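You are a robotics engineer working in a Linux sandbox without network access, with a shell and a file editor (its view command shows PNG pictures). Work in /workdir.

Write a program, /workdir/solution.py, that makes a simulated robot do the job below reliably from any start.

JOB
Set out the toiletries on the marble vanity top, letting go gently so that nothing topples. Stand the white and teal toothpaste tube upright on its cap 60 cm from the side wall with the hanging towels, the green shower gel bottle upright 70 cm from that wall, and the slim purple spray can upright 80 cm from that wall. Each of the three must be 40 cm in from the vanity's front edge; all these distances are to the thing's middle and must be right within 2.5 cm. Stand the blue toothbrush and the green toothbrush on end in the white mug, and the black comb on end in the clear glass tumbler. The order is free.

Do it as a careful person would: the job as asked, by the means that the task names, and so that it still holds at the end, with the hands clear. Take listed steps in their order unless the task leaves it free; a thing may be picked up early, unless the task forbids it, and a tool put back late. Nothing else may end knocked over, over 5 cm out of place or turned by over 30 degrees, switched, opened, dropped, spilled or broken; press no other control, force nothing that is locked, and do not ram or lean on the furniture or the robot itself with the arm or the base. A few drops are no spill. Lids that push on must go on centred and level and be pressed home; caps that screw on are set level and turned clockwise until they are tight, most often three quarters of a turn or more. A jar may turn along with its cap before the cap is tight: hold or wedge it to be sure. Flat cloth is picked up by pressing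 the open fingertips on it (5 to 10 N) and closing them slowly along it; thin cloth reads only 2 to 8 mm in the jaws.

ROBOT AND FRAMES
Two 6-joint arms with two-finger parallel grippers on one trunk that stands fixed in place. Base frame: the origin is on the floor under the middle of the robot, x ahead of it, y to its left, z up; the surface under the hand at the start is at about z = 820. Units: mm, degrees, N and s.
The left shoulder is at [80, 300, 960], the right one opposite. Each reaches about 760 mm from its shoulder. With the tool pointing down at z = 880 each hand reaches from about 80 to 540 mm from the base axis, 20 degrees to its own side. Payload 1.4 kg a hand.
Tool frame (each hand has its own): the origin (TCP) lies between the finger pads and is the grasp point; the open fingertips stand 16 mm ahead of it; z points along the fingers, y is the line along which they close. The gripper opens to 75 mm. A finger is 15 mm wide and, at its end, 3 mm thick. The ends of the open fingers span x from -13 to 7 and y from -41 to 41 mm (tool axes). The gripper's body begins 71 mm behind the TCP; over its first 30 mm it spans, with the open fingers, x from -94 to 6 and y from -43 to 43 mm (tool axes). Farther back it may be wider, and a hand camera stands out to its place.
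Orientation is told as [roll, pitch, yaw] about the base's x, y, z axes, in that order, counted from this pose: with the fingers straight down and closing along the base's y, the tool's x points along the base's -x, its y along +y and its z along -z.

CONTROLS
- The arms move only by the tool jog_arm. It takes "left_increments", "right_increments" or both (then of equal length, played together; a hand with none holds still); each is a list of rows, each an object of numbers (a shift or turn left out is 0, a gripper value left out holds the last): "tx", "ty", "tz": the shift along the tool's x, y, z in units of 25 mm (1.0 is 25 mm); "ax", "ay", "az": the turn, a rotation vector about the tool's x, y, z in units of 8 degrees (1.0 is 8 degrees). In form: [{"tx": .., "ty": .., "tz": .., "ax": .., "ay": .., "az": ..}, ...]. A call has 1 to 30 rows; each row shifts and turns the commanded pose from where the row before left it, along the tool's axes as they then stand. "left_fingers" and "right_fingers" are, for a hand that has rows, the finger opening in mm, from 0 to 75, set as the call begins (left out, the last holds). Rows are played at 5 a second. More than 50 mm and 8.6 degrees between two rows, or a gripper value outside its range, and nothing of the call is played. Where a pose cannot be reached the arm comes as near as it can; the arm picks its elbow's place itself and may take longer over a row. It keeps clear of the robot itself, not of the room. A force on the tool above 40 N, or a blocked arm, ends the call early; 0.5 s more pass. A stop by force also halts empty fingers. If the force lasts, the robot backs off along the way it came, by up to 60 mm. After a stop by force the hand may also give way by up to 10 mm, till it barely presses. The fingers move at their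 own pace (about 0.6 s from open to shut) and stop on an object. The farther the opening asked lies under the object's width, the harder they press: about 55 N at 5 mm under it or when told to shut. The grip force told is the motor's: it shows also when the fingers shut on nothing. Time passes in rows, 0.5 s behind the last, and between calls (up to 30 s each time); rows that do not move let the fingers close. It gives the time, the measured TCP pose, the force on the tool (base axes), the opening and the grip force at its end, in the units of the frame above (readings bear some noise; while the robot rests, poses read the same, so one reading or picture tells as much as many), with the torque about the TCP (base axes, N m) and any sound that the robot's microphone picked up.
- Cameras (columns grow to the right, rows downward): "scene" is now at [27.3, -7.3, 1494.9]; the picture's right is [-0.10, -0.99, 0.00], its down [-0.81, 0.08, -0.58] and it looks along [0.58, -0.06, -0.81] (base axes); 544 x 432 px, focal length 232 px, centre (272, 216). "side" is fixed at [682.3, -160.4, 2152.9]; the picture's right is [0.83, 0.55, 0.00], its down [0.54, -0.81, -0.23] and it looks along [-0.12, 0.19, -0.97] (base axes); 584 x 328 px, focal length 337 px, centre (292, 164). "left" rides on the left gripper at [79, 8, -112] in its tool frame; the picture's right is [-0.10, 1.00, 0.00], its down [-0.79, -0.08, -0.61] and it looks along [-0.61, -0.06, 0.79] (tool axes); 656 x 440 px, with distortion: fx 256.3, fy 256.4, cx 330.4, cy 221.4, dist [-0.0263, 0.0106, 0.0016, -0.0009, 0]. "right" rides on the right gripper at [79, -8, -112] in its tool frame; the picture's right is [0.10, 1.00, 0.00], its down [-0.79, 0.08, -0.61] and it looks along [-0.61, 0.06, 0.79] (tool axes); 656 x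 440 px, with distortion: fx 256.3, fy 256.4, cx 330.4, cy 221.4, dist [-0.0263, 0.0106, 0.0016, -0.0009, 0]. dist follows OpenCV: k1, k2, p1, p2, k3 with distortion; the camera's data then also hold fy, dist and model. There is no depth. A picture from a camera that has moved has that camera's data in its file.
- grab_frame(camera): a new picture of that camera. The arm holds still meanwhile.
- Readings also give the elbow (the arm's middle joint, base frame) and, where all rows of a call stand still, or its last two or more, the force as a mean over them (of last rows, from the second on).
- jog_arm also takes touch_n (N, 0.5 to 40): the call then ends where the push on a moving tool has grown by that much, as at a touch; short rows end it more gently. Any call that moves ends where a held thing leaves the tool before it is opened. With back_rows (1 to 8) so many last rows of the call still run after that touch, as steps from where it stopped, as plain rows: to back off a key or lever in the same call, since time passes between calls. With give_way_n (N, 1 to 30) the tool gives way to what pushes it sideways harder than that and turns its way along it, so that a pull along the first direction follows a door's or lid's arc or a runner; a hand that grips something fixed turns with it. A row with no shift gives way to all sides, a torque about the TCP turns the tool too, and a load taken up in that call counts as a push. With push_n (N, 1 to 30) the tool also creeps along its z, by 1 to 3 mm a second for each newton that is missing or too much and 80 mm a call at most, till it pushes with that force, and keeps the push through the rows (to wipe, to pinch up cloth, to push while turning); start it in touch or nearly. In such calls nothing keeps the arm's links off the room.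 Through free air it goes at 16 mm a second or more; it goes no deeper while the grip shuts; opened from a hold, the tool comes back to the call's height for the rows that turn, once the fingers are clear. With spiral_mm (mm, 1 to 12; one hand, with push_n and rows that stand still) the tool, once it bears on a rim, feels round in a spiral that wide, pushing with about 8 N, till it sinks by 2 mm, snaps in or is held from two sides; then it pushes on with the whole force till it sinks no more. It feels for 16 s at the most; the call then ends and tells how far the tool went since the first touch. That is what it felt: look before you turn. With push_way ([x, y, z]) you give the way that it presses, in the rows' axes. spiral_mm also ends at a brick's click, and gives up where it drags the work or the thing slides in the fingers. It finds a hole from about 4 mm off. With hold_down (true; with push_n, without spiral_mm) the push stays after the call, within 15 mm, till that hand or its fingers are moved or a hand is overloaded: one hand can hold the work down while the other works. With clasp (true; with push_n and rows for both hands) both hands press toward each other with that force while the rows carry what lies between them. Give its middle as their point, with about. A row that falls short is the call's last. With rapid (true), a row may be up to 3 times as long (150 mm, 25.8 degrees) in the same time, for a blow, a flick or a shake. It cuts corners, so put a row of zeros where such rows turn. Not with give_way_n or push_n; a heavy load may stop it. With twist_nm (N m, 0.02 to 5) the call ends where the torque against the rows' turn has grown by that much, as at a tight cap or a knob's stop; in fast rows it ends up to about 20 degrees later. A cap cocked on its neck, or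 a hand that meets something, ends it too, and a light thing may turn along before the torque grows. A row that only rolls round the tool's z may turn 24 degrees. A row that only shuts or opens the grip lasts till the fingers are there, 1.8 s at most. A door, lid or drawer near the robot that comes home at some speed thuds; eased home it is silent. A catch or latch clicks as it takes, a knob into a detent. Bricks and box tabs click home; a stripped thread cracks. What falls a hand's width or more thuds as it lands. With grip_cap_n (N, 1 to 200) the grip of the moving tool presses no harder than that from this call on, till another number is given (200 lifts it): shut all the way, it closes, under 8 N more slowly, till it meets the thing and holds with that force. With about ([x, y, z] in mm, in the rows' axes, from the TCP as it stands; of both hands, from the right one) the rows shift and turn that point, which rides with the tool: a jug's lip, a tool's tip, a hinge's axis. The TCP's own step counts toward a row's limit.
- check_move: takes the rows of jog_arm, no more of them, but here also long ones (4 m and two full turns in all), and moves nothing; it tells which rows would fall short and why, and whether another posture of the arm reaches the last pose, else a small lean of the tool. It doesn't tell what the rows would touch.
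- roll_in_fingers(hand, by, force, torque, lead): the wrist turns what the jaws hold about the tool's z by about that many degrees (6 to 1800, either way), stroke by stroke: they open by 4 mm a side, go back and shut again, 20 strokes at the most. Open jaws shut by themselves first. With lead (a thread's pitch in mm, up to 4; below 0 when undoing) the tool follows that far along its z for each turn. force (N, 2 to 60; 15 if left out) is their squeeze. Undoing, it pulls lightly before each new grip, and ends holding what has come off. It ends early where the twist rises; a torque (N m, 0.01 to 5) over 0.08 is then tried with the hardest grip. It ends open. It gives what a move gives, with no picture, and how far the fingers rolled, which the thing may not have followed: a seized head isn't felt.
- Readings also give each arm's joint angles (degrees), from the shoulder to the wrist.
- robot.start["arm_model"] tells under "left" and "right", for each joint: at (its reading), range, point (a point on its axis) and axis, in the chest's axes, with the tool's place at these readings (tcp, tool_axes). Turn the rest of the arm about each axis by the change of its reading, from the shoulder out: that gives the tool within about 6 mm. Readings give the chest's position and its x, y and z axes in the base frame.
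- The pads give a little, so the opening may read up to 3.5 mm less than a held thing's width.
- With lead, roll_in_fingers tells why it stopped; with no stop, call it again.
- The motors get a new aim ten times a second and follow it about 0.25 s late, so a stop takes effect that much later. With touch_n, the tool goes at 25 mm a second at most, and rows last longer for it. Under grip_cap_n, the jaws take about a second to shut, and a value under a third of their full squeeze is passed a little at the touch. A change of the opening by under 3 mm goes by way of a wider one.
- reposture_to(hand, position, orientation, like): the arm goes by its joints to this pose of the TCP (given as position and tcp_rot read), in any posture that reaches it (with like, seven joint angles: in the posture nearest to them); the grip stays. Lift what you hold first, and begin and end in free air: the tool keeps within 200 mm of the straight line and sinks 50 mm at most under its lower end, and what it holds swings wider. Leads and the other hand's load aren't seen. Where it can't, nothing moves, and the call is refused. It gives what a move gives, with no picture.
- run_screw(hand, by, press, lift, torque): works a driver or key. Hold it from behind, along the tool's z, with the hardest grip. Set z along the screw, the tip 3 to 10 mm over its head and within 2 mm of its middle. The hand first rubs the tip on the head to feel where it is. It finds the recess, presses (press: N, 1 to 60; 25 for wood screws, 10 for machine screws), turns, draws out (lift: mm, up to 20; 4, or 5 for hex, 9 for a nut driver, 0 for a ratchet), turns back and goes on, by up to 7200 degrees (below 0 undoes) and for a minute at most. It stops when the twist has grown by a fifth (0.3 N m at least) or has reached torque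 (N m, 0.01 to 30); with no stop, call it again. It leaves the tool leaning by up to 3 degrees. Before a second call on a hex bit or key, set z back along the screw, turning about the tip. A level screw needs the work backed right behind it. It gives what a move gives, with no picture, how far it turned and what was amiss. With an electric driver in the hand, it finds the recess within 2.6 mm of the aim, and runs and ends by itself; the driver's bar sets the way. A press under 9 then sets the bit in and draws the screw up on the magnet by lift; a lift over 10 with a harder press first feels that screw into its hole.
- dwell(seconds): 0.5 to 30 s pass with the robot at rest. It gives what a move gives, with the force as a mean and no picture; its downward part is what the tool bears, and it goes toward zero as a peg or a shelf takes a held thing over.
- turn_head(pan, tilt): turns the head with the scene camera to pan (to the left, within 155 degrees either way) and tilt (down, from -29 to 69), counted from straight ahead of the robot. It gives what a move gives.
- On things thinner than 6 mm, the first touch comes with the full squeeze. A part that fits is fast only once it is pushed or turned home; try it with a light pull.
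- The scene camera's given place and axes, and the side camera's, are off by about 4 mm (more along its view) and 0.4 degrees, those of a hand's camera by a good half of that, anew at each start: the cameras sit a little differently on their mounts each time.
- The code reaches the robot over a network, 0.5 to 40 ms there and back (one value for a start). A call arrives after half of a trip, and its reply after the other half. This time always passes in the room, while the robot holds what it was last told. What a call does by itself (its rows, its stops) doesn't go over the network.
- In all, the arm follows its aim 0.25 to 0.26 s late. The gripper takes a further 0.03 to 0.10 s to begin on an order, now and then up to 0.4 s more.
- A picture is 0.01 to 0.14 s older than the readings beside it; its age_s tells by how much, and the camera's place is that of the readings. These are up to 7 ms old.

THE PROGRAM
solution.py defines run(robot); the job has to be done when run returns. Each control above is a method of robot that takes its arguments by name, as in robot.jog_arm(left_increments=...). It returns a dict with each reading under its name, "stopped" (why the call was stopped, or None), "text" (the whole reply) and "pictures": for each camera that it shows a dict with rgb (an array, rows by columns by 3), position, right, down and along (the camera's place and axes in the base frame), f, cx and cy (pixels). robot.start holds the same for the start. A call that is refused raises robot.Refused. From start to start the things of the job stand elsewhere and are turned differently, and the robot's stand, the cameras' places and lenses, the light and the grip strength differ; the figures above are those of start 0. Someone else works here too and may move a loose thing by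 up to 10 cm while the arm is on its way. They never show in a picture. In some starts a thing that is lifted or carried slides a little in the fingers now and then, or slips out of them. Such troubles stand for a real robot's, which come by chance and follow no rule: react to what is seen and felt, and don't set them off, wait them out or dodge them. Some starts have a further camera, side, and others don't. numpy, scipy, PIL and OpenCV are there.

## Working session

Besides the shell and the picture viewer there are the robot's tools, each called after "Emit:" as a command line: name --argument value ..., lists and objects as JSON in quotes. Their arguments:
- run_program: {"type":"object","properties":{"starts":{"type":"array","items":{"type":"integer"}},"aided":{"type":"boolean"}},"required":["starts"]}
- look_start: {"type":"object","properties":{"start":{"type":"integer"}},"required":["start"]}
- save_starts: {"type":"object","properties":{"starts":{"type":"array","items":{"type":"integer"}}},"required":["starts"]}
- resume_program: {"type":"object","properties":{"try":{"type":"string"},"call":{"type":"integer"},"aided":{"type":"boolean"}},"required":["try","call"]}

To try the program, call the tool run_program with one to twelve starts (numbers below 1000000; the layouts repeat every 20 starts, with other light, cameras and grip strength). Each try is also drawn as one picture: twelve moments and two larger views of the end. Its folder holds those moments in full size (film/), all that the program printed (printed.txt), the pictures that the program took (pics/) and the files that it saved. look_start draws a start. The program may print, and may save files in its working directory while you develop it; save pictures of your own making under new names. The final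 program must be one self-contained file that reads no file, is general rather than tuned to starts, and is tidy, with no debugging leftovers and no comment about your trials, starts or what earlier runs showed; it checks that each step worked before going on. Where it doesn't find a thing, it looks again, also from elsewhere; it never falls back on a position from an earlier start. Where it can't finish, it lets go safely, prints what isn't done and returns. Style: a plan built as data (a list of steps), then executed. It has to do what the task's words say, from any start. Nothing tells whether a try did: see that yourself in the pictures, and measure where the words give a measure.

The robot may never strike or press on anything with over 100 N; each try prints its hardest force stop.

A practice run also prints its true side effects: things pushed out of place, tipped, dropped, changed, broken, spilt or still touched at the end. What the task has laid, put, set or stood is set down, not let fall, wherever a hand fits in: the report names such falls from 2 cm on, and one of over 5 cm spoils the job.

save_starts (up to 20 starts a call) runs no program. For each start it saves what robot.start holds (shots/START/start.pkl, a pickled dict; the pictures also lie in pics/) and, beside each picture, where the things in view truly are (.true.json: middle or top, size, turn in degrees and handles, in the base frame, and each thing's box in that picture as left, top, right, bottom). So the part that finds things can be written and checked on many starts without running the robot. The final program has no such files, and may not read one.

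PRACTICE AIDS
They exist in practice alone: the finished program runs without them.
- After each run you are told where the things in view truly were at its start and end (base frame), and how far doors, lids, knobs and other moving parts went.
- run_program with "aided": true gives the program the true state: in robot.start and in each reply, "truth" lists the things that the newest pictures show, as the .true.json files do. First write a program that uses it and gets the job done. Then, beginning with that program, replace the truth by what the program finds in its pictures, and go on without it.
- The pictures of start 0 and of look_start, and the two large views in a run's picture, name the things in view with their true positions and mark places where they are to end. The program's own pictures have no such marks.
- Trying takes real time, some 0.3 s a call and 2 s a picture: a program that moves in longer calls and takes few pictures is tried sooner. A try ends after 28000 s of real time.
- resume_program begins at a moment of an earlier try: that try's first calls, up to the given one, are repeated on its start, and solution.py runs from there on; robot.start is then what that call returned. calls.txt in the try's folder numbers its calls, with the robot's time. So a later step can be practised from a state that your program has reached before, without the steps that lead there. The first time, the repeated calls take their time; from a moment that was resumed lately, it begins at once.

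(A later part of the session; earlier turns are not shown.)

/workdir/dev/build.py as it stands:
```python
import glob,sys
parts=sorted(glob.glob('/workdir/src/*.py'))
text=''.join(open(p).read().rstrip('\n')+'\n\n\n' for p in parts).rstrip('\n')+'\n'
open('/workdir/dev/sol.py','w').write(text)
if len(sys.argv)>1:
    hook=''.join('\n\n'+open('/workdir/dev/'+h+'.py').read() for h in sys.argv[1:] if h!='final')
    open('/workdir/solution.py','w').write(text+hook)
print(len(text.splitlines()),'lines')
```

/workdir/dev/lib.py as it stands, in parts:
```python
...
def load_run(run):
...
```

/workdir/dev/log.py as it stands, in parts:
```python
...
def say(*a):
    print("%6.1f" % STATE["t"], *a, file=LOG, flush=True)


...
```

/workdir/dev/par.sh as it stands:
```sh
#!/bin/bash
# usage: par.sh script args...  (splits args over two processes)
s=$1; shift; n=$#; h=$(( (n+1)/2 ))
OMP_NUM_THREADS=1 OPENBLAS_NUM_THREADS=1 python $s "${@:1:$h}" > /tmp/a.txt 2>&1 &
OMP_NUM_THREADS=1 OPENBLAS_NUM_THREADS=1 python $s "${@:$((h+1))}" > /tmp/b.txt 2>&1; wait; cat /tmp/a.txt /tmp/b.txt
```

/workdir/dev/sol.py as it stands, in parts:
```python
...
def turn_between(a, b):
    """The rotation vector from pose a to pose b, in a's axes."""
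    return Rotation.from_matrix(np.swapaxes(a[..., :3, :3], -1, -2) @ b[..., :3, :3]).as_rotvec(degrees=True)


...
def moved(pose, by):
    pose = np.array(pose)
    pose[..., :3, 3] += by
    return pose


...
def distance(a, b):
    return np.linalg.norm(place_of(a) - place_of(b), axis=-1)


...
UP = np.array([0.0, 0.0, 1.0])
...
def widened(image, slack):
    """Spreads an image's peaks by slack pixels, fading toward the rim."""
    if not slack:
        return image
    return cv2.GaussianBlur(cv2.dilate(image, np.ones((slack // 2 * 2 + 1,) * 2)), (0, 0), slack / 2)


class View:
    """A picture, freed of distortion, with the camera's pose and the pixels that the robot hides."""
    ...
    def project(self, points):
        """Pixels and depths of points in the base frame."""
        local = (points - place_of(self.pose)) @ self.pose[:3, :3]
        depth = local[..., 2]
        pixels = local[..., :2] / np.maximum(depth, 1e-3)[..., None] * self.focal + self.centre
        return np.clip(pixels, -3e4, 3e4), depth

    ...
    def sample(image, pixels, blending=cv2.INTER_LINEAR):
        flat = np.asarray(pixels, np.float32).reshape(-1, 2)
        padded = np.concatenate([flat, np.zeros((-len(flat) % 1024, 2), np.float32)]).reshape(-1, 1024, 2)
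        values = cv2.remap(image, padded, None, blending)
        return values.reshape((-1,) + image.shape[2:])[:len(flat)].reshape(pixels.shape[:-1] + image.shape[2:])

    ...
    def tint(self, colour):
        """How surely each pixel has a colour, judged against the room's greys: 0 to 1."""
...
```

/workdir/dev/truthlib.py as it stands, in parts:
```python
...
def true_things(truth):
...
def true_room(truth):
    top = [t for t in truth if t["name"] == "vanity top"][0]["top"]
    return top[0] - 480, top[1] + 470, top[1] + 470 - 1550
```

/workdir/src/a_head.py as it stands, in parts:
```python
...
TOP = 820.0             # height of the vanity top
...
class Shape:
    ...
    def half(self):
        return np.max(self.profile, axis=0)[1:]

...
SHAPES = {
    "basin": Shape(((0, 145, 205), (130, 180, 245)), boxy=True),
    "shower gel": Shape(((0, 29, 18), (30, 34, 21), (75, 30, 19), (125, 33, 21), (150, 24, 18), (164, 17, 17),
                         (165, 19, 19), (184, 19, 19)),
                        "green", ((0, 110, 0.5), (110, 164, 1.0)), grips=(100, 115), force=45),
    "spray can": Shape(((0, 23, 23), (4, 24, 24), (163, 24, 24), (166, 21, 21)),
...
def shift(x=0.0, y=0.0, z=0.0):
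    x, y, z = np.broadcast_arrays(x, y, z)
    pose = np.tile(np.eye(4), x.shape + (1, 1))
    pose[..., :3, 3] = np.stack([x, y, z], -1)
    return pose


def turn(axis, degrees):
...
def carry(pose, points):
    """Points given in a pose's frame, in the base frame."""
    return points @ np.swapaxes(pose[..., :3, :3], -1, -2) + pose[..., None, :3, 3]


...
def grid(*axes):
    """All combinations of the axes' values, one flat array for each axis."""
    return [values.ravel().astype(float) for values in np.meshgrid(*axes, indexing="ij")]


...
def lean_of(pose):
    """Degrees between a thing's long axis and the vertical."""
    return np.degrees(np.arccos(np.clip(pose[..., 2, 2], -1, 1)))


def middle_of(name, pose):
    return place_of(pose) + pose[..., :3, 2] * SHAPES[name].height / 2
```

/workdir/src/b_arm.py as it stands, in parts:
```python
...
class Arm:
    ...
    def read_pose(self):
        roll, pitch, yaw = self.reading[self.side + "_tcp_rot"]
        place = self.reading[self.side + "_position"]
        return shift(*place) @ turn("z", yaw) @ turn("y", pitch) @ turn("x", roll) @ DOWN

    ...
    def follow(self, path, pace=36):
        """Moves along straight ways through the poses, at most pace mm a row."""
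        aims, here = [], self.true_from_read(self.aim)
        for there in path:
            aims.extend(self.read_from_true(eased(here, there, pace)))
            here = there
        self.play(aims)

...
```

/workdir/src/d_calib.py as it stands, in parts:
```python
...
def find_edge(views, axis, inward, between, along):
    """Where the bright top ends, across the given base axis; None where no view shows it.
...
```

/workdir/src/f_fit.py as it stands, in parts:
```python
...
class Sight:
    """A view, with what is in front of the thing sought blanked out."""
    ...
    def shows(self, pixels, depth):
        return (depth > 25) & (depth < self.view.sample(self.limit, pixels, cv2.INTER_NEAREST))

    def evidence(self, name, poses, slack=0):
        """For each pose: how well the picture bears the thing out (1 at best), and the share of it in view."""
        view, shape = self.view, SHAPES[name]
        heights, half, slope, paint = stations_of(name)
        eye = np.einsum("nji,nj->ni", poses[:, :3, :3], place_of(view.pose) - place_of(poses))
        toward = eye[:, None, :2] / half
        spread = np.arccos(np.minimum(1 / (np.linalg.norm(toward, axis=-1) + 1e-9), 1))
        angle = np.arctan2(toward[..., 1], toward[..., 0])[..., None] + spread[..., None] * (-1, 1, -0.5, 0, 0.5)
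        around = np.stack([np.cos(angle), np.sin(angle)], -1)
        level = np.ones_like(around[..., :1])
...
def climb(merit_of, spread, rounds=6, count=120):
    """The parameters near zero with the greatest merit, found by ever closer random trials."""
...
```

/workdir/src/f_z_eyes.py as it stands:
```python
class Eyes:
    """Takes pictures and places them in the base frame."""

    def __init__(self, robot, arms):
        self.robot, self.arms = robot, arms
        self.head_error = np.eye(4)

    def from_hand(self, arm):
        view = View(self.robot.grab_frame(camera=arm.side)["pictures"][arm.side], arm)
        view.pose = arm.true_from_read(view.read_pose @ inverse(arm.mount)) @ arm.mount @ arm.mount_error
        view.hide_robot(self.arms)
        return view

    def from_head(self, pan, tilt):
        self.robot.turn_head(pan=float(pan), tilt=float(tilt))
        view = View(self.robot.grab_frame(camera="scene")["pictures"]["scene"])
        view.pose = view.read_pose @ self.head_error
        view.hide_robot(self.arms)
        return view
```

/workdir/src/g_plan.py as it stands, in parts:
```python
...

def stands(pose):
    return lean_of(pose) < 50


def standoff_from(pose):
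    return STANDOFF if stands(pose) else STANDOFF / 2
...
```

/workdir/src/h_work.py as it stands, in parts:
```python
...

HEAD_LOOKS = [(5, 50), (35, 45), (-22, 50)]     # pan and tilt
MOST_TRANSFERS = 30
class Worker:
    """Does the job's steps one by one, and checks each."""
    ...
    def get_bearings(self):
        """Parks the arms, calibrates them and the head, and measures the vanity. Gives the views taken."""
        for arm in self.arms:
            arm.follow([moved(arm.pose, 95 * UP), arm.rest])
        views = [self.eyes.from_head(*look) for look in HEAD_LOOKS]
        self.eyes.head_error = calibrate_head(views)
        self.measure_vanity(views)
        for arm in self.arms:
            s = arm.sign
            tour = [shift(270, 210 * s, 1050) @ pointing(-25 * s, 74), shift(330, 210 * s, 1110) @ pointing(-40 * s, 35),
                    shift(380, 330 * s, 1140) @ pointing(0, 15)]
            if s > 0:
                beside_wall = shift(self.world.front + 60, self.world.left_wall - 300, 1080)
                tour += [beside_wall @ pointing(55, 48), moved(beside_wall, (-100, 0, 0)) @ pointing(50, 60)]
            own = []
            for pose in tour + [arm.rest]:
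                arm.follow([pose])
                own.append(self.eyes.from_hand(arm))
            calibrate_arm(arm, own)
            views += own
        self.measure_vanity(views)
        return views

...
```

View /workdir/pics/o.png

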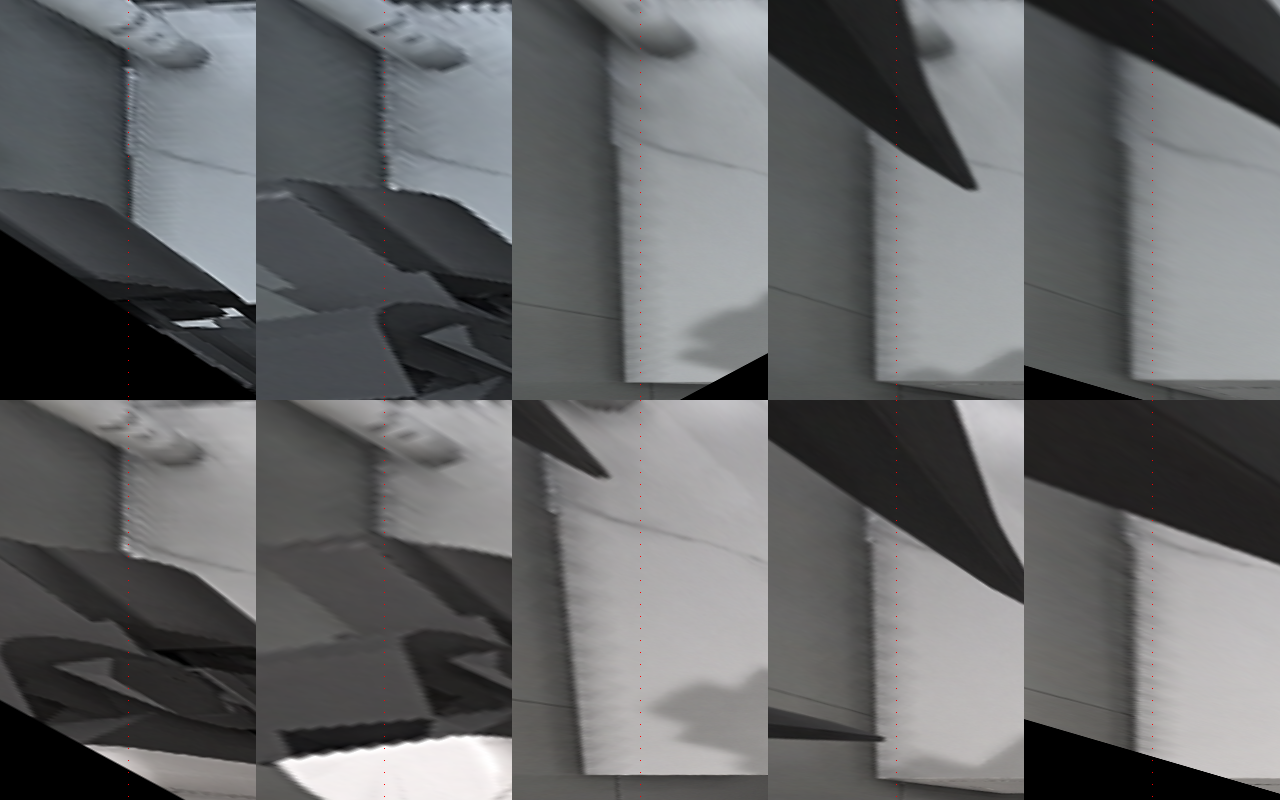

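```bash
cd /workdir; python - <<'EOF'
s=open('/workdir/src/f_z_eyes.py').read()
s=s.replace('''    def from_hand(self, arm):
        view = View(self.robot.grab_frame(camera=arm.side)["pictures"][arm.side], arm)
''','''    def picture(self, camera):
        """A picture, taken once everything has come to rest."""
        reading = self.robot.dwell(seconds=0.8)
        for arm in self.arms:
            arm.reading = reading
        return self.robot.grab_frame(camera=camera)["pictures"][camera]

    def from_hand(self, arm):
        view = View(self.picture(arm.side), arm)
''').replace('View(self.robot.grab_frame(camera="scene")["pictures"]["scene"])','View(self.picture("scene"))')
open('/workdir/src/f_z_eyes.py','w').write(s)
s=open('/workdir/src/h_work.py').read()
s=s.replace('''        for arm in self.arms:
            arm.follow([moved(arm.pose, 95 * UP), arm.rest])
        views = [self.eyes.from_head(*look) for look in HEAD_LOOKS]
''','''        views = [self.eyes.from_head(*look) for look in WALL_LOOKS]
        for arm in self.arms:
            arm.follow([moved(arm.pose, 95 * UP), arm.rest])
        views += [self.eyes.from_head(*look) for look in TOP_LOOKS]
''').replace("HEAD_LOOKS = [(5, 50), (35, 45), (-22, 50)]     # pan and tilt","WALL_LOOKS = [(55, 35), (35, 40)]               # the head's pan and tilt\nTOP_LOOKS = [(25, 48), (-22, 50), (3, 48)]")
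open('/workdir/src/h_work.py','w').write(s)
EOF
cat > dev/surveyonly.py <<'EOF'
_pic = Eyes.picture


def _picture(self, camera):
    before = [a.read_pose() for a in self.arms]
    p = _pic(self, camera)
    say(camera, p.get("age_s"), [(round(float(distance(b, a.read_pose())), 1), round(float(np.linalg.norm(turn_between(b, a.read_pose()))), 1)) for a, b in zip(self.arms, before)])
    return p


Eyes.picture = _picture
Worker.work_through = lambda self, steps: None
EOF
python dev/build.py truthlib log aided surveyonly
```

```text
1230 lines
```

Emit:
run_program --starts '[21,25,26,27,28,31,33,34]' --aided true

```text
start 21: the program ran to its end; ended at 58 s after 47 calls; force stops 0; side effects: none; picture: runs/007_start21/film.png
truly, at the start (base frame, mm): shower gel bottle middle [672.0, 329.0, 908.0], turned 0.0 degrees; vanity top top [830.0, 530.0, 820.0], turned -90.0 degrees; hair spray can middle [588.0, 65.0, 897.0], turned -43.0 degrees; toothpaste tube middle [582.0, 161.0, 902.0], turned 112.0 degrees; toothbrush middle [470.0, -10.0, 828.0], turned -90.0 degrees; mug middle [564.0, -120.0, 867.0], turned 95.0 degrees; toothbrush middle [400.0, -10.0, 828.0], turned -90.0 degrees; comb middle [388.0, -223.0, 822.0], turned -70.0 degrees; tumbler middle [536.0, -354.0, 866.0], turned -102.0 degrees; middle vanity drawer middle [467.0, 310.0, 733.0], slid to 0.0 (shut 0.0, open 300.0); right vanity drawer middle [466.0, -228.0, 732.0], slid to 0.0 (shut 0.0, open 300.0); nail brush middle [650.0, 420.0, 837.0], turned -90.0 degrees; shower gel bottle flip lid middle [672.0, 329.0, 1000.0], turned to -0.0 degrees (shut 0.0, open 150.0); lid middle [588.0, 65.0, 964.0], turned -43.0 degrees; door lever middle [75.0, -569.0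, 972.0], turned to -0.0 degrees (shut 0.0, open 35.0)
truly, at the end (base frame, mm): shower gel bottle middle [672.0, 329.0, 908.0], turned 0.0 degrees; vanity top top [830.0, 530.0, 820.0], turned -90.0 degrees; hair spray can middle [588.0, 65.0, 897.0], turned -43.0 degrees; toothpaste tube middle [582.0, 161.0, 902.0], turned 112.0 degrees; toothbrush middle [470.0, -10.0, 828.0], turned -90.0 degrees; mug middle [564.0, -120.0, 867.0], turned 95.0 degrees; toothbrush middle [400.0, -10.0, 828.0], turned -90.0 degrees; comb middle [388.0, -223.0, 822.0], turned -70.0 degrees; tumbler middle [536.0, -354.0, 866.0], turned -102.0 degrees; door lever middle [75.0, -569.0, 972.0], turned to -0.0 degrees (shut 0.0, open 35.0); light switch middle [339.0, -540.0, 1392.0], turned to 5.0 degrees (shut -5.0, open 5.0); fan switch middle [377.0, -540.0, 1392.0], turned to -5.0 degrees (shut -5.0, open 5.0); middle vanity drawer middle [467.0, 310.0, 733.0], slid to 0.0 (shut 0.0, open 300.0); right vanity drawer middle [466.0, -228.0, 732.0], slid to 0.0 (shut 0.0, open 300.0); shower gel bottle flip lid middle [672.0, 329.0, 1000.0], turned to -0.0 degrees (shut 0.0, open 150.0)
truly, parts that move: middle vanity drawer slides from 0 (shut) to 300 (open) mm: 0 at the start, 0 to 0 on the way, 0 at the end; right vanity drawer slides from 0 (shut) to 300 (open) mm: 0 at the start, 0 to 0 on the way, 0 at the end; shower gel bottle flip lid turns from 0 (shut) to 150 (open) degrees: -0 at the start, -0 to -0 on the way, -0 at the end; door lever turns from 0 (shut) to 35 (open) degrees: -0 at the start, -0 to -0 on the way, -0 at the end; light switch turns from -5 (shut) to 5 (open) degrees: 5 at the start, 5 to 5 on the way, 5 at the end; fan switch turns from -5 (shut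) to 5 (open) degrees: -5 at the start, -5 to -5 on the way, -5 at the end; left vanity drawer slides from 0 (shut) to 220 (open) mm: 0 at the start, 0 to 0 on the way, 0 at the end

start 25: the program ran to its end; ended at 59 s after 47 calls; force stops 0; side effects: none; picture: runs/007_start25/film.png
truly, at the start (base frame, mm): shower gel bottle middle [717.0, 463.0, 908.0], turned 0.0 degrees; vanity top top [830.0, 530.0, 820.0], turned -90.0 degrees; hair spray can middle [578.0, 320.0, 897.0], turned -122.0 degrees; toothpaste tube middle [540.0, 468.0, 902.0], turned 34.0 degrees; toothbrush middle [470.0, 203.0, 828.0], turned -90.0 degrees; mug middle [491.0, 46.0, 867.0], turned 11.0 degrees; toothbrush middle [400.0, 203.0, 828.0], turned -90.0 degrees; comb middle [391.0, -75.0, 822.0], turned 95.0 degrees; tumbler middle [523.0, -145.0, 866.0], turned 160.0 degrees; right vanity drawer middle [466.0, -228.0, 732.0], slid to 0.0 (shut 0.0, open 300.0); left vanity drawer middle [468.0, 760.0, 733.0], slid to 0.0 (shut 0.0, open 220.0); middle vanity drawer middle [467.0, 310.0, 733.0], slid to 0.0 (shut 0.0, open 300.0); nail brush middle [650.0, 633.0, 837.0], turned -90.0 degrees; door lever middle [75.0, -569.0, 972.0], turned to -0.0 degrees (shut 0.0, open 35.0); lid middle [578.0, 320.0, 964.0], turned -122.0 degrees
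truly, at the end (base frame, mm): shower gel bottle middle [717.0, 463.0, 908.0], turned 0.0 degrees; vanity top top [830.0, 530.0, 820.0], turned -90.0 degrees; hair spray can middle [578.0, 320.0, 897.0], turned -122.0 degrees; toothpaste tube middle [540.0, 468.0, 902.0], turned 34.0 degrees; toothbrush middle [470.0, 203.0, 828.0], turned -90.0 degrees; mug middle [491.0, 46.0, 867.0], turned 11.0 degrees; toothbrush middle [400.0, 203.0, 828.0], turned -90.0 degrees; comb middle [391.0, -75.0, 822.0], turned 95.0 degrees; tumbler middle [523.0, -145.0, 866.0], turned 160.0 degrees; door lever middle [75.0, -569.0, 972.0], turned to -0.0 degrees (shut 0.0, open 35.0); lid middle [578.0, 320.0, 964.0], turned -122.0 degrees; light switch middle [339.0, -540.0, 1392.0], turned to 5.0 degrees (shut -5.0, open 5.0); middle vanity drawer middle [467.0, 310.0, 733.0], slid to 0.0 (shut 0.0, open 300.0); right vanity drawer middle [466.0, -228.0, 732.0], slid to 0.0 (shut 0.0, open 300.0)
truly, parts that move: right vanity drawer slides from 0 (shut) to 300 (open) mm: 0 at the start, 0 to 0 on the way, 0 at the end; left vanity drawer slides from 0 (shut) to 220 (open) mm: 0 at the start, 0 to 0 on the way, 0 at the end; middle vanity drawer slides from 0 (shut) to 300 (open) mm: 0 at the start, 0 to 0 on the way, 0 at the end; door lever turns from 0 (shut) to 35 (open) degrees: -0 at the start, -0 to -0 on the way, -0 at the end; light switch turns from -5 (shut) to 5 (open) degrees: 5 at the start, 5 to 5 on the way, 5 at the end; fan switch turns from -5 (shut) to 5 (open) degrees: -5 at the start, -5 to -5 on the way, -5 at the end; shower gel bottle flip lid turns from 0 (shut) to 150 (open) degrees: -0 at the start, -0 to -0 on the way, -0 at the end

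start 26: the program ran to its end; ended at 59 s after 47 calls; force stops 0; side effects: none; picture: runs/007_start26/film.png
truly, at the start (base frame, mm): shower gel bottle middle [678.0, 548.0, 908.0], turned 0.0 degrees; vanity top top [830.0, 530.0, 820.0], turned -90.0 degrees; hair spray can middle [586.0, 370.0, 897.0], turned -81.0 degrees; toothpaste tube middle [388.0, 403.0, 902.0], turned -29.0 degrees; toothbrush middle [533.0, 268.0, 828.0], turned 18.0 degrees; mug middle [512.0, 101.0, 867.0], turned 13.0 degrees; toothbrush middle [400.0, 258.0, 828.0], turned -90.0 degrees; comb middle [400.0, 38.0, 822.0], turned -90.0 degrees; tumbler middle [519.0, -74.0, 866.0], turned 151.0 degrees; right vanity drawer middle [466.0, -228.0, 732.0], slid to 0.0 (shut 0.0, open 300.0); left vanity drawer middle [468.0, 760.0, 733.0], slid to 0.0 (shut 0.0, open 220.0); middle vanity drawer middle [467.0, 310.0, 733.0], slid to 0.0 (shut 0.0, open 300.0); door lever middle [75.0, -569.0, 972.0], turned to -0.0 degrees (shut 0.0, open 35.0); nail brush middle [650.0, 688.0, 837.0], turned -90.0 degrees
truly, at the end (base frame, mm): shower gel bottle middle [678.0, 548.0, 908.0], turned 0.0 degrees; vanity top top [830.0, 530.0, 820.0], turned -90.0 degrees; hair spray can middle [586.0, 370.0, 897.0], turned -81.0 degrees; toothpaste tube middle [388.0, 403.0, 902.0], turned -29.0 degrees; toothbrush middle [533.0, 268.0, 828.0], turned 18.0 degrees; mug middle [512.0, 101.0, 867.0], turned 13.0 degrees; toothbrush middle [400.0, 258.0, 828.0], turned -90.0 degrees; comb middle [400.0, 38.0, 822.0], turned -90.0 degrees; tumbler middle [519.0, -74.0, 866.0], turned 151.0 degrees; door lever middle [75.0, -569.0, 972.0], turned to -0.0 degrees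 (shut 0.0, open 35.0); lid middle [586.0, 370.0, 964.0], turned -81.0 degrees; middle vanity drawer middle [467.0, 310.0, 733.0], slid to 0.0 (shut 0.0, open 300.0); right vanity drawer middle [466.0, -228.0, 732.0], slid to 0.0 (shut 0.0, open 300.0)
truly, parts that move: right vanity drawer slides from 0 (shut) to 300 (open) mm: 0 at the start, 0 to 0 on the way, 0 at the end; left vanity drawer slides from 0 (shut) to 220 (open) mm: 0 at the start, 0 to 0 on the way, 0 at the end; middle vanity drawer slides from 0 (shut) to 300 (open) mm: 0 at the start, 0 to 0 on the way, 0 at the end; door lever turns from 0 (shut) to 35 (open) degrees: -0 at the start, -0 to -0 on the way, -0 at the end; light switch turns from -5 (shut) to 5 (open) degrees: 5 at the start, 5 to 5 on the way, 5 at the end; fan switch turns from -5 (shut) to 5 (open) degrees: -5 at the start, -5 to -5 on the way, -5 at the end; latch bolt slides from 0 (shut) to 14 (open) mm: -0 at the start, -0 to -0 on the way, -0 at the end; shower gel bottle flip lid turns from 0 (shut) to 150 (open) degrees: -0 at the start, -0 to -0 on the way, -0 at the end

start 27: the program ran to its end; ended at 59 s after 47 calls; force stops 0; side effects: none; picture: runs/007_start27/film.png
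truly, at the start (base frame, mm): shower gel bottle middle [679.0, 407.0, 908.0], turned 0.0 degrees; vanity top top [780.0, 480.0, 820.0], turned -90.0 degrees; hair spray can middle [547.0, 245.0, 897.0], turned -7.0 degrees; toothpaste tube middle [364.0, 418.0, 902.0], turned 104.0 degrees; toothbrush middle [420.0, 196.0, 828.0], turned -90.0 degrees; mug middle [536.0, 100.0, 867.0], turned -8.0 degrees; toothbrush middle [350.0, 196.0, 828.0], turned -90.0 degrees; comb middle [329.0, -96.0, 822.0], turned 77.0 degrees; tumbler middle [516.0, -38.0, 866.0], turned -41.0 degrees; right vanity drawer middle [416.0, -278.0, 732.0], slid to 0.0 (shut 0.0, open 300.0); left vanity drawer middle [418.0, 710.0, 733.0], slid to 0.0 (shut 0.0, open 220.0); nail brush middle [600.0, 626.0, 837.0], turned -90.0 degrees; middle vanity drawer middle [417.0, 260.0, 733.0], slid to 0.0 (shut 0.0, open 300.0)
truly, at the end (base frame, mm): shower gel bottle middle [679.0, 407.0, 908.0], turned 0.0 degrees; vanity top top [780.0, 480.0, 820.0], turned -90.0 degrees; hair spray can middle [547.0, 245.0, 897.0], turned -7.0 degrees; toothpaste tube middle [364.0, 418.0, 902.0], turned 104.0 degrees; toothbrush middle [420.0, 196.0, 828.0], turned -90.0 degrees; mug middle [536.0, 100.0, 867.0], turned -8.0 degrees; toothbrush middle [350.0, 196.0, 828.0], turned -90.0 degrees; comb middle [329.0, -96.0, 822.0], turned 77.0 degrees; tumbler middle [516.0, -38.0, 866.0], turned -41.0 degrees; lid middle [547.0, 245.0, 964.0], turned -7.0 degrees; right vanity drawer middle [416.0, -278.0, 732.0], slid to 0.0 (shut 0.0, open 300.0); middle vanity drawer middle [417.0, 260.0, 733.0], slid to 0.0 (shut 0.0, open 300.0)
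truly, parts that move: right vanity drawer slides from 0 (shut) to 300 (open) mm: 0 at the start, 0 to 0 on the way, 0 at the end; left vanity drawer slides from 0 (shut) to 220 (open) mm: 0 at the start, 0 to 0 on the way, 0 at the end; middle vanity drawer slides from 0 (shut) to 300 (open) mm: 0 at the start, 0 to 0 on the way, 0 at the end; fan switch turns from -5 (shut) to 5 (open) degrees: -5 at the start, -5 to -5 on the way, -5 at the end; shower gel bottle flip lid turns from 0 (shut) to 150 (open) degrees: -0 at the start, -0 to -0 on the way, -0 at the end; light switch turns from -5 (shut) to 5 (open) degrees: 5 at the start, 5 to 5 on the way, 5 at the end

start 28: the program ran to its end; ended at 58 s after 47 calls; force stops 0; side effects: none; picture: runs/007_start28/film.png
truly, at the start (base frame, mm): shower gel bottle middle [516.0, 360.0, 908.0], turned 0.0 degrees; vanity top top [730.0, 430.0, 820.0], turned -90.0 degrees; hair spray can middle [484.0, 242.0, 897.0], turned 92.0 degrees; toothpaste tube middle [422.0, 377.0, 902.0], turned -132.0 degrees; toothbrush middle [370.0, 172.0, 828.0], turned -90.0 degrees; mug middle [499.0, 58.0, 867.0], turned 75.0 degrees; toothbrush middle [300.0, 172.0, 828.0], turned -90.0 degrees; comb middle [307.0, -35.0, 822.0], turned 68.0 degrees; tumbler middle [457.0, -219.0, 866.0], turned 5.0 degrees; right vanity drawer middle [366.0, -328.0, 732.0], slid to 0.0 (shut 0.0, open 300.0); left vanity drawer middle [368.0, 660.0, 733.0], slid to 0.0 (shut 0.0, open 220.0); nail brush middle [550.0, 602.0, 837.0], turned -90.0 degrees; shower gel bottle flip lid middle [516.0, 360.0, 1000.0], turned to -0.0 degrees (shut 0.0, open 150.0); middle vanity drawer middle [367.0, 210.0, 733.0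], slid to 0.0 (shut 0.0, open 300.0); lid middle [484.0, 242.0, 964.0], turned 92.0 degrees
truly, at the end (base frame, mm): shower gel bottle middle [516.0, 360.0, 908.0], turned 0.0 degrees; vanity top top [730.0, 430.0, 820.0], turned -90.0 degrees; hair spray can middle [484.0, 242.0, 897.0], turned 92.0 degrees; toothpaste tube middle [422.0, 377.0, 902.0], turned -132.0 degrees; toothbrush middle [370.0, 172.0, 828.0], turned -90.0 degrees; mug middle [499.0, 58.0, 867.0], turned 75.0 degrees; toothbrush middle [300.0, 172.0, 828.0], turned -90.0 degrees; comb middle [307.0, -35.0, 822.0], turned 68.0 degrees; tumbler middle [457.0, -219.0, 866.0], turned 5.0 degrees; lid middle [484.0, 242.0, 964.0], turned 92.0 degrees; shower gel bottle flip lid middle [516.0, 360.0, 1000.0], turned to -0.0 degrees (shut 0.0, open 150.0); right vanity drawer middle [366.0, -328.0, 732.0], slid to 0.0 (shut 0.0, open 300.0); middle vanity drawer middle [367.0, 210.0, 733.0], slid to 0.0 (shut 0.0, open 300.0)
truly, parts that move: right vanity drawer slides from 0 (shut) to 300 (open) mm: 0 at the start, 0 to 0 on the way, 0 at the end; left vanity drawer slides from 0 (shut) to 220 (open) mm: 0 at the start, 0 to 0 on the way, 0 at the end; shower gel bottle flip lid turns from 0 (shut) to 150 (open) degrees: -0 at the start, -0 to -0 on the way, -0 at the end; middle vanity drawer slides from 0 (shut) to 300 (open) mm: 0 at the start, 0 to 0 on the way, 0 at the end; light switch turns from -5 (shut) to 5 (open) degrees: 5 at the start, 5 to 5 on the way, 5 at the end; fan switch turns from -5 (shut) to 5 (open) degrees: -5 at the start, -5 to -5 on the way, -5 at the end

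start 31: the program ran to its end; ended at 57 s after 47 calls; force stops 0; side effects: none; picture: runs/007_start31/film.png
truly, at the start (base frame, mm): shower gel bottle middle [694.0, 317.0, 908.0], turned 0.0 degrees; vanity top top [780.0, 480.0, 820.0], turned -90.0 degrees; hair spray can middle [470.0, 119.0, 897.0], turned 91.0 degrees; toothpaste tube middle [526.0, 308.0, 902.0], turned -97.0 degrees; toothbrush middle [420.0, 58.0, 828.0], turned -90.0 degrees; mug middle [504.0, -36.0, 867.0], turned 102.0 degrees; toothbrush middle [350.0, 58.0, 828.0], turned -90.0 degrees; comb middle [351.0, -180.0, 822.0], turned -111.0 degrees; tumbler middle [497.0, -289.0, 866.0], turned 105.0 degrees; right vanity drawer middle [416.0, -278.0, 732.0], slid to 0.0 (shut 0.0, open 300.0); middle vanity drawer middle [417.0, 260.0, 733.0], slid to 0.0 (shut 0.0, open 300.0); lid middle [470.0, 119.0, 964.0], turned 91.0 degrees; nail brush middle [600.0, 488.0, 837.0], turned -90.0 degrees; shower gel bottle flip lid middle [694.0, 317.0, 1000.0], turned to -0.0 degrees (shut 0.0, open 150.0); left vanity drawer middle [418.0, 710.0, 733.0], slid to 0.0 (shut 0.0, open 220.0)
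truly, at the end (base frame, mm): shower gel bottle middle [694.0, 317.0, 908.0], turned 0.0 degrees; vanity top top [780.0, 480.0, 820.0], turned -90.0 degrees; hair spray can middle [470.0, 119.0, 897.0], turned 91.0 degrees; toothpaste tube middle [526.0, 308.0, 902.0], turned -97.0 degrees; toothbrush middle [420.0, 58.0, 828.0], turned -90.0 degrees; mug middle [504.0, -36.0, 867.0], turned 102.0 degrees; toothbrush middle [350.0, 58.0, 828.0], turned -90.0 degrees; comb middle [351.0, -180.0, 822.0], turned -111.0 degrees; tumbler middle [497.0, -289.0, 866.0], turned 105.0 degrees; lid middle [470.0, 119.0, 964.0], turned 91.0 degrees; door lever middle [25.0, -619.0, 972.0], turned to -0.0 degrees (shut 0.0, open 35.0); right vanity drawer middle [416.0, -278.0, 732.0], slid to 0.0 (shut 0.0, open 300.0); middle vanity drawer middle [417.0, 260.0, 733.0], slid to 0.0 (shut 0.0, open 300.0)
truly, parts that move: right vanity drawer slides from 0 (shut) to 300 (open) mm: 0 at the start, 0 to 0 on the way, 0 at the end; middle vanity drawer slides from 0 (shut) to 300 (open) mm: 0 at the start, 0 to 0 on the way, 0 at the end; shower gel bottle flip lid turns from 0 (shut) to 150 (open) degrees: -0 at the start, -0 to -0 on the way, -0 at the end; left vanity drawer slides from 0 (shut) to 220 (open) mm: 0 at the start, 0 to 0 on the way, 0 at the end; door lever turns from 0 (shut) to 35 (open) degrees: -0 at the start, -0 to -0 on the way, -0 at the end; light switch turns from -5 (shut) to 5 (open) degrees: 5 at the start, 5 to 5 on the way, 5 at the end; fan switch turns from -5 (shut) to 5 (open) degrees: -5 at the start, -5 to -5 on the way, -5 at the end

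start 33: the program ran to its end; ended at 59 s after 47 calls; force stops 0; side effects: none; picture: runs/007_start33/film.png
truly, at the start (base frame, mm): shower gel bottle middle [669.0, 527.0, 908.0], turned 0.0 degrees; vanity top top [730.0, 480.0, 820.0], turned -90.0 degrees; hair spray can middle [470.0, 343.0, 897.0], turned -109.0 degrees; toothpaste tube middle [415.0, 488.0, 902.0], turned 178.0 degrees; toothbrush middle [370.0, 308.0, 828.0], turned -90.0 degrees; mug middle [450.0, 153.0, 867.0], turned 75.0 degrees; toothbrush middle [284.0, 329.0, 828.0], turned 93.0 degrees; comb middle [297.0, 107.0, 822.0], turned 56.0 degrees; tumbler middle [474.0, -23.0, 866.0], turned 119.0 degrees; right vanity drawer middle [366.0, -278.0, 732.0], slid to 0.0 (shut 0.0, open 300.0); middle vanity drawer middle [367.0, 260.0, 733.0], slid to 0.0 (shut 0.0, open 300.0); lid middle [470.0, 343.0, 964.0], turned -109.0 degrees; left vanity drawer middle [368.0, 710.0, 733.0], slid to 0.0 (shut 0.0, open 220.0); shower gel bottle flip lid middle [669.0, 527.0, 1000.0], turned to -0.0 degrees (shut 0.0, open 150.0)
truly, at the end (base frame, mm): shower gel bottle middle [669.0, 527.0, 908.0], turned 0.0 degrees; vanity top top [730.0, 480.0, 820.0], turned -90.0 degrees; hair spray can middle [470.0, 343.0, 897.0], turned -109.0 degrees; toothpaste tube middle [415.0, 488.0, 902.0], turned 178.0 degrees; toothbrush middle [370.0, 308.0, 828.0], turned -90.0 degrees; mug middle [450.0, 153.0, 867.0], turned 75.0 degrees; toothbrush middle [284.0, 329.0, 828.0], turned 93.0 degrees; comb middle [297.0, 107.0, 822.0], turned 56.0 degrees; tumbler middle [474.0, -23.0, 866.0], turned 119.0 degrees; lid middle [470.0, 343.0, 964.0], turned -109.0 degrees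; right vanity drawer middle [366.0, -278.0, 732.0], slid to 0.0 (shut 0.0, open 300.0); middle vanity drawer middle [367.0, 260.0, 733.0], slid to 0.0 (shut 0.0, open 300.0)
truly, parts that move: right vanity drawer slides from 0 (shut) to 300 (open) mm: 0 at the start, 0 to 0 on the way, 0 at the end; middle vanity drawer slides from 0 (shut) to 300 (open) mm: 0 at the start, 0 to 0 on the way, 0 at the end; left vanity drawer slides from 0 (shut) to 220 (open) mm: 0 at the start, 0 to 0 on the way, 0 at the end; shower gel bottle flip lid turns from 0 (shut) to 150 (open) degrees: -0 at the start, -0 to -0 on the way, -0 at the end; light switch turns from -5 (shut) to 5 (open) degrees: 5 at the start, 5 to 5 on the way, 5 at the end; fan switch turns from -5 (shut) to 5 (open) degrees: -5 at the start, -5 to -5 on the way, -5 at the end

start 34: the program ran to its end; ended at 59 s after 47 calls; force stops 0; side effects: none; picture: runs/007_start34/film.png
truly, at the start (base frame, mm): shower gel bottle middle [680.0, 323.0, 908.0], turned 0.0 degrees; vanity top top [830.0, 530.0, 820.0], turned -90.0 degrees; hair spray can middle [523.0, 33.0, 897.0], turned -155.0 degrees; toothpaste tube middle [577.0, 138.0, 902.0], turned -67.0 degrees; toothbrush middle [470.0, -13.0, 828.0], turned -90.0 degrees; mug middle [549.0, -187.0, 867.0], turned -29.0 degrees; toothbrush middle [393.0, 6.0, 828.0], turned 79.0 degrees; comb middle [419.0, -310.0, 822.0], turned -177.0 degrees; tumbler middle [573.0, -316.0, 866.0], turned 72.0 degrees; middle vanity drawer middle [467.0, 310.0, 733.0], slid to 0.0 (shut 0.0, open 300.0); right vanity drawer middle [466.0, -228.0, 732.0], slid to 0.0 (shut 0.0, open 300.0); nail brush middle [650.0, 417.0,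 837.0], turned -90.0 degrees; shower gel bottle flip lid middle [680.0, 323.0, 1000.0], turned to -0.0 degrees (shut 0.0, open 150.0); lid middle [523.0, 33.0, 964.0], turned -155.0 degrees; door lever middle [75.0, -569.0, 972.0], turned to -0.0 degrees (shut 0.0, open 35.0)
truly, at the end (base frame, mm): shower gel bottle middle [680.0, 323.0, 908.0], turned 0.0 degrees; vanity top top [830.0, 530.0, 820.0], turned -90.0 degrees; hair spray can middle [523.0, 33.0, 897.0], turned -155.0 degrees; toothpaste tube middle [577.0, 138.0, 902.0], turned -67.0 degrees; toothbrush middle [470.0, -13.0, 828.0], turned -90.0 degrees; mug middle [549.0, -187.0, 867.0], turned -29.0 degrees; toothbrush middle [393.0, 6.0, 828.0], turned 79.0 degrees; comb middle [419.0, -310.0, 822.0], turned -177.0 degrees; tumbler middle [573.0, -316.0, 866.0], turned 72.0 degrees; middle vanity drawer middle [467.0, 310.0, 733.0], slid to 0.0 (shut 0.0, open 300.0); right vanity drawer middle [466.0, -228.0, 732.0], slid to 0.0 (shut 0.0, open 300.0); lid middle [523.0, 33.0, 964.0], turned -155.0 degrees
truly, parts that move: middle vanity drawer slides from 0 (shut) to 300 (open) mm: 0 at the start, 0 to 0 on the way, 0 at the end; right vanity drawer slides from 0 (shut) to 300 (open) mm: 0 at the start, 0 to 0 on the way, 0 at the end; shower gel bottle flip lid turns from 0 (shut) to 150 (open) degrees: -0 at the start, -0 to -0 on the way, -0 at the end; door lever turns from 0 (shut) to 35 (open) degrees: -0 at the start, -0 to -0 on the way, -0 at the end; light switch turns from -5 (shut) to 5 (open) degrees: 5 at the start, 5 to 5 on the way, 5 at the end; fan switch turns from -5 (shut) to 5 (open) degrees: -5 at the start, -5 to -5 on the way, -5 at the end; latch bolt slides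 from 0 (shut) to 14 (open) mm: -0 at the start, -0 to -0 on the way, -0 at the end; left vanity drawer slides from 0 (shut) to 220 (open) mm: 0 at the start, 0 to 0 on the way, 0 at the end
```

```bash
cd /workdir; head -14 runs/007_start21/log.txt | cut -c1-80; grep -h "END" runs/007*/log.txt | head -3; cat > dev/t_room.py <<'EOF'
from lib import *
for run in sys.argv[1:]:
    S,arms,d=load_run(run); Xf,Yl,Yr=true_room(sum([s['truth'] for s in S],[])); V=[s['view'] for s in S[:15]]
    f=lambda o,t:' '.join('  .' if x is None else '%3d'%round(x-t) for x in o)
    for nm,a,t in (('front',(0,1,(150,550),(-400,600)),Xf),('left ',(1,-1,(650,1300),(Xf+30,Xf+600)),Yl)):
        o=[find_edge([v],*a) for v in V]; print(run,nm,f([find_edge(V,*a)],t),'| head',f(o[:5],t),'| L',f(o[5:11],t),'| R',f(o[11:],t))
EOF
cd dev; ./par.sh t_room.py 007_start{21,25,26,27,28,31,33,34} | sort -k2,2 -s
```

```text
   3.1 scene 0.028 [(0.2, 0.0), (0.2, 0.1)]
   5.7 scene 0.031 [(0.0, 0.0), (0.0, 0.0)]
  14.3 scene 0.041 [(0.6, 0.1), (0.0, 0.0)]
  17.3 scene 0.05 [(0.2, 0.0), (0.1, 0.0)]
  19.9 scene 0.046 [(0.5, 0.0), (0.2, 0.0)]
  24.0 left 0.041 [(0.1, 0.0), (0.1, 0.1)]
  27.5 left 0.031 [(0.1, 0.1), (0.1, 0.0)]
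  31.0 left 0.031 [(0.0, 0.0), (0.1, 0.0)]
  35.5 left 0.047 [(0.9, 0.1), (0.2, 0.0)]
  38.5 left 0.026 [(0.2, 0.0), (0.1, 0.1)]
  43.0 left 0.042 [(0.1, 0.0), (0.1, 0.1)]
  47.7 right 0.047 [(0.2, 0.1), (0.0, 0.0)]
  51.2 right 0.047 [(0.2, 0.0), (0.1, 0.0)]
  54.7 right 0.047 [(0.1, 0.1), (0.1, 0.0)]
  58.2 END real 88 s calls 47
  58.5 END real 92 s calls 47
  59.4 END real 89 s calls 47
007_start21 front  -3 | head  -3  -1   0   4   2 | L  -7  -6   .   .   .  -4 | R  -5  -1   .  -3
007_start25 front   1 | head  -2  -2  -2  -2  -2 | L   2   5   .   .   .   4 | R  -2   2   .   6
007_start26 front  -2 | head  -5  -6  -6  -4  -6 | L   0   5   .   .   .   0 | R  -4  -2   .  -4
007_start27 front  -1 | head   1   1   1   1   1 | L  -4  -1   .   .   .   . | R  -3   0   .   0
007_start28 front   0 | head   2   4   5   5   6 | L  -2  -4   .   .   .   . | R  -5  -2   .   .
007_start31 front   1 | head   2   2   1  -2   0 | L  -2   0   .   .   .   0 | R   0   5   .   4
007_start33 front   0 | head   2   1   1   0   1 | L  -2   2   .   .   .   . | R  -1   0   .   .
007_start34 front  -1 | head  -2  -2  -2  -1  -2 | L   0   2   .   .   .   0 | R  -4   0   .  -2
007_start21 left    5 | head   1   2   0   .   0 | L   .   .   .  12  11  -4 | R  -8   7   .   .
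007_start25 left   10 | head  -6  -5   .   .   . | L   .   .   .  19  17  15 | R   0  24   .   .
007_start26 left   -1 | head  -8  -4  -7 -350  -5 | L   .   .   .   4   2  -2 | R  23   2   .   .
007_start27 left    4 | head   0   2  -2   .   2 | L   .   .   .  10   8  -2 | R   0   2   .   .
007_start28 left    2 | head  -2  -4 -21   . -12 | L   .   .   .  15  15   6 | R   6 -13   .   .
007_start31 left   -2 | head  -6  -6 -88   .  -7 | L   .   .   .   3   2  -8 | R  -2   0   .   .
007_start33 left    3 | head   0   1 -49   .   0 | L   .   .   .   8   6  -2 | R  -7   6   .   .
007_start34 left    2 | head  -2  -2  -7   .  -3 | L   .   .   .   7   4   1 | R  10  24   .   .
```

```bash
cd /workdir; cat >> src/f_fit.py <<'EOF'


@dataclass
class Find:
    """A pose for a thing, the evidence for it, and how much of the thing the sights show, summed."""
    pose: np.ndarray
    score: float
    seen: float

    @property
    def quality(self):
        return self.score / (self.seen + 0.15)


def judged(sights, name, pose, slack=2.0):
    return Find(pose, *evidence(sights, name, pose[None], slack)[:, 0])


def mark_of(name):
    """The height on a thing at which its colour is surest."""
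    low, high, _ = max(SHAPES[name].paint, key=lambda band: band[2], default=(0, 0, 0))
    return (low + high) / 2


def ways_to_rest(name):
    """Poses in which a thing can rest on the top with its mark over the origin."""
    shape, ways = SHAPES[name], []
    if shape.stands:
        turns = np.arange(0, 180, 22.5) if shape.half[0] > 1.1 * shape.half[1] else [0]
        ways.append(shift(z=TOP) @ turn("z", turns))
    if shape.grips:
        lying = turn("y", 90) @ turn("z", 90) @ shift(z=-mark_of(name))
        ways.append(shift(z=TOP + shape.half[1]) @ turn("z", np.arange(0, 180 if shape.either_end else 360, 9.0)) @ lying)
    return ways


def refine_resting(sights, name, pose, reach=8.0):
    """Slides and turns a thing on the top until it fits best."""
    shape = SHAPES[name]
    turning = (1 if not stands(pose) else 3 * (shape.half[0] > 1.1 * shape.half[1])) * (name != "basin")
    for slack in (reach / 2, reach / 4):
        pivot = carry(pose, mark_of(name) * UP[None])[0]

        def varied(steps):
            return shift(*(pivot + steps[:, :3] * (1, 1, 0)).T) @ turn("z", steps[:, 2]) @ moved(pose, -pivot)

        step = climb(lambda steps: evidence(sights, name, varied(steps), slack)[0],
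                     np.array([1.5, 1.5, turning]) * slack, rounds=4, count=70)
        pose = varied(step[None])[0]
    return judged(sights, name, pose)


def search_top(sights, name, low, high, keep=3):
    """The best distinct poses for a thing resting on the top between two corners, the best first."""
    colour, spacing = SHAPES[name].colour, 20 if name == "basin" else 8 if SHAPES[name].colour else 12
    x, y = grid(np.arange(low[0], high[0], spacing), np.arange(low[1], high[1], spacing))
    trials = []
    for ways in ways_to_rest(name):
        likely = np.arange(len(x))
        if colour:
            marks = np.stack([x, y, np.full_like(x, carry(ways[0], mark_of(name) * UP[None])[0, 2])], -1)
            votes = sum(sight.tinted(colour, marks) for sight in sights)
            likely = np.argsort(-votes)[:min((votes > 0.2).sum(), 160)]
        trials.append((shift(x[likely], y[likely])[:, None] @ ways[:1 if name == "basin" else None]).reshape(-1, 4, 4))
    trials = np.concatenate(trials)
    if not len(trials):
        return []
    score = evidence(sights, name, trials, 0.6 * spacing)[0]
    ends = carry(trials, np.outer((0, SHAPES[name].height), UP))
    finds = []
    while len(finds) < keep and score.max() > 0:
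        best = score.argmax()
        finds.append(refine_resting(sights, name, trials[best], spacing))
        score[np.linalg.norm(ends - ends[best], axis=-1).max(1) < 45] = 0
    return sorted(finds, key=lambda find: -find.score)
EOF
python - <<'EOF'
s=open('/workdir/src/f_fit.py').read()
s=s.replace('''    def evidence(self, name, poses, slack=0):
''','''    def tinted(self, colour, points):
        """Above 0 where a point shows near a patch of the colour, below 0 where it shows elsewhere."""
        pixels, depth = self.view.project(points)
        return self.shows(pixels, depth) * (self.view.sample(widened(self.view.tint(colour), 4), pixels) - 0.15)

    def evidence(self, name, poses, slack=0):
''',1)
open('/workdir/src/f_fit.py','w').write(s)
s=open('/workdir/src/g_plan.py').read()
s=s.replace('''def stands(pose):
    return lean_of(pose) < 50


''','')
open('/workdir/src/g_plan.py','w').write(s)
s=open('/workdir/src/a_head.py').read()
s=s.replace('''def middle_of''','''def stands(pose):
    return lean_of(pose) < 50


def middle_of''')
open('/workdir/src/a_head.py','w').write(s)
EOF
python dev/build.py; cat > dev/t_find.py <<'EOF'
from lib import *
import os
sel=eval(os.environ.get('SEL','(2,3,4,5,6,10,11,12,14)'))
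for run in sys.argv[1:]:
    S,arms,d=load_run(run); truth=list({(t['name'],str(t.get('centre'))):t for s in S for t in s['truth']}.values())
    Xf,Yl,Yr=true_room(truth); T=true_things(truth); T['basin']=shift(Xf+430,Yl-1140,TOP); V=[S[i]['view'] for i in sel]
    found={}; line=run[-2:]; t0=time.time()
    for n in SHAPES:
        sights=[Sight(v,found) for v in V]
        F=search_top(sights,n,(Xf+10,Yr+30),(Xf+600,Yl-30))
        if not F: line+=' | %s NONE'%n[:3]; continue
        f=F[0]; found[n]=f.pose
        ref=[T[n]] if 'toothb' not in n else [T['green toothbrush'],T['blue toothbrush']]
        e=min((middle_of(n,f.pose)-middle_of(n,r) for r in ref),key=np.linalg.norm)
        far=[g for g in F if np.linalg.norm(middle_of(n,g.pose)-middle_of(n,f.pose))>40]
        line+=' | %s %d,%d %.1f/%.1f %.1f'%(n[:3],round(e[0]),round(e[1]),f.score,f.seen,far[0].score if far else 0)
    print(line,'t%.0f'%(time.time()-t0),flush=True)
EOF
cd dev; ./par.sh t_find.py 007_start{21,25,26,27,28,31,33,34}
```

```text
1310 lines
21 | bas -13,5 1.9/6.7 0.0 | sho -5,-2 1.9/5.5 0.4 | spr -3,-1 3.6/8.5 0.3 | too -5,-1 1.4/7.2 0.3 | mug -2,1 2.6/6.6 2.5 | tum -3,3 2.1/6.8 1.3 | nai 5,4 3.5/5.9 2.2 | com -4,1 4.3/6.6 0.0 | gre -3,-1 1.6/5.9 1.6 | blu -2,1 3.4/6.7 3.1 t53
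25 | bas -10,5 2.0/6.6 1.0 | sho 2,0 2.2/5.5 0.5 | spr -2,-2 2.8/5.6 1.1 | too -2,-3 1.4/5.3 0.6 | mug 2,0 3.5/7.5 2.8 | tum 1,3 2.5/6.7 1.7 | nai -196,-350 2.0/6.5 1.8 | com 1,-1 4.1/6.8 0.0 | gre -3,0 2.7/7.0 2.3 | blu -3,1 3.0/6.0 2.9 t50
26 | bas -14,10 2.1/6.8 1.1 | sho -4,1 1.5/4.7 0.8 | spr -4,1 3.1/6.0 1.3 | too -3,2 3.0/5.7 1.3 | mug -1,2 4.5/7.8 3.2 | tum -1,2 2.7/7.8 2.3 | nai 1,4 2.6/3.9 1.7 | com -2,0 4.6/6.7 0.0 | gre -1,2 2.3/7.0 2.0 | blu -5,0 2.9/5.5 2.4 t45
27 | bas -8,7 1.5/6.7 0.0 | sho 5,3 2.4/5.8 0.5 | spr 2,0 2.8/5.4 1.2 | too -3,3 0.7/4.6 0.0 | mug 1,1 3.9/7.2 2.6 | tum -2,-1 2.9/8.9 2.2 | nai 3,1 1.9/3.2 1.7 | com -1,0 4.0/6.3 0.0 | gre -2,3 2.8/7.0 2.5 | blu -1,1 3.2/6.9 3.1 t43
28 | bas -10,10 1.9/6.6 0.0 | sho 1,0 2.3/6.3 1.0 | spr 2,-2 2.4/5.7 1.4 | too -3,-1 1.5/7.0 0.2 | mug 1,-1 3.8/8.0 1.9 | tum -4,-2 2.3/6.2 2.1 | nai 5,-1 2.1/3.0 1.9 | com -1,-1 2.4/5.1 0.0 | gre -2,1 1.8/5.9 1.5 | blu 0,1 2.7/7.0 2.4 t52
31 | bas -8,6 2.0/6.7 0.9 | sho 0,-3 2.1/6.5 0.3 | spr 1,-3 3.1/7.1 0.8 | too 0,-4 2.5/5.5 1.3 | mug 1,-2 4.3/8.4 2.3 | tum -1,2 2.3/5.8 2.1 | nai 4,-1 3.2/5.1 1.9 | com 1,-4 4.7/6.9 0.0 | gre 4,66 2.9/6.9 2.8 | blu -1,-1 3.2/6.7 2.9 t47
33 | bas -4,6 1.7/6.8 1.0 | sho 0,-2 2.5/5.7 0.9 | spr 2,0 3.6/6.0 1.4 | too 0,-2 0.9/2.9 0.4 | mug 1,0 3.9/6.5 3.5 | tum 0,-1 3.2/7.5 2.1 | nai -196,-507 1.8/7.0 1.1 | com -1,-1 4.0/5.7 2.6 | gre 2,-1 2.0/5.4 1.8 | blu 1,2 3.5/6.6 3.1 t45
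34 | bas -10,7 1.9/6.7 0.0 | sho -3,-2 2.5/6.0 0.4 | spr 1,1 3.9/8.1 0.8 | too -1,-1 3.1/6.4 1.3 | mug 1,0 3.3/6.5 1.6 | tum -4,2 1.8/5.4 1.7 | nai 5,2 3.7/6.0 1.8 | com -2,-1 5.1/6.8 0.0 | gre -1,-2 3.0/6.8 2.3 | blu 0,1 4.2/7.3 4.0 t43
```

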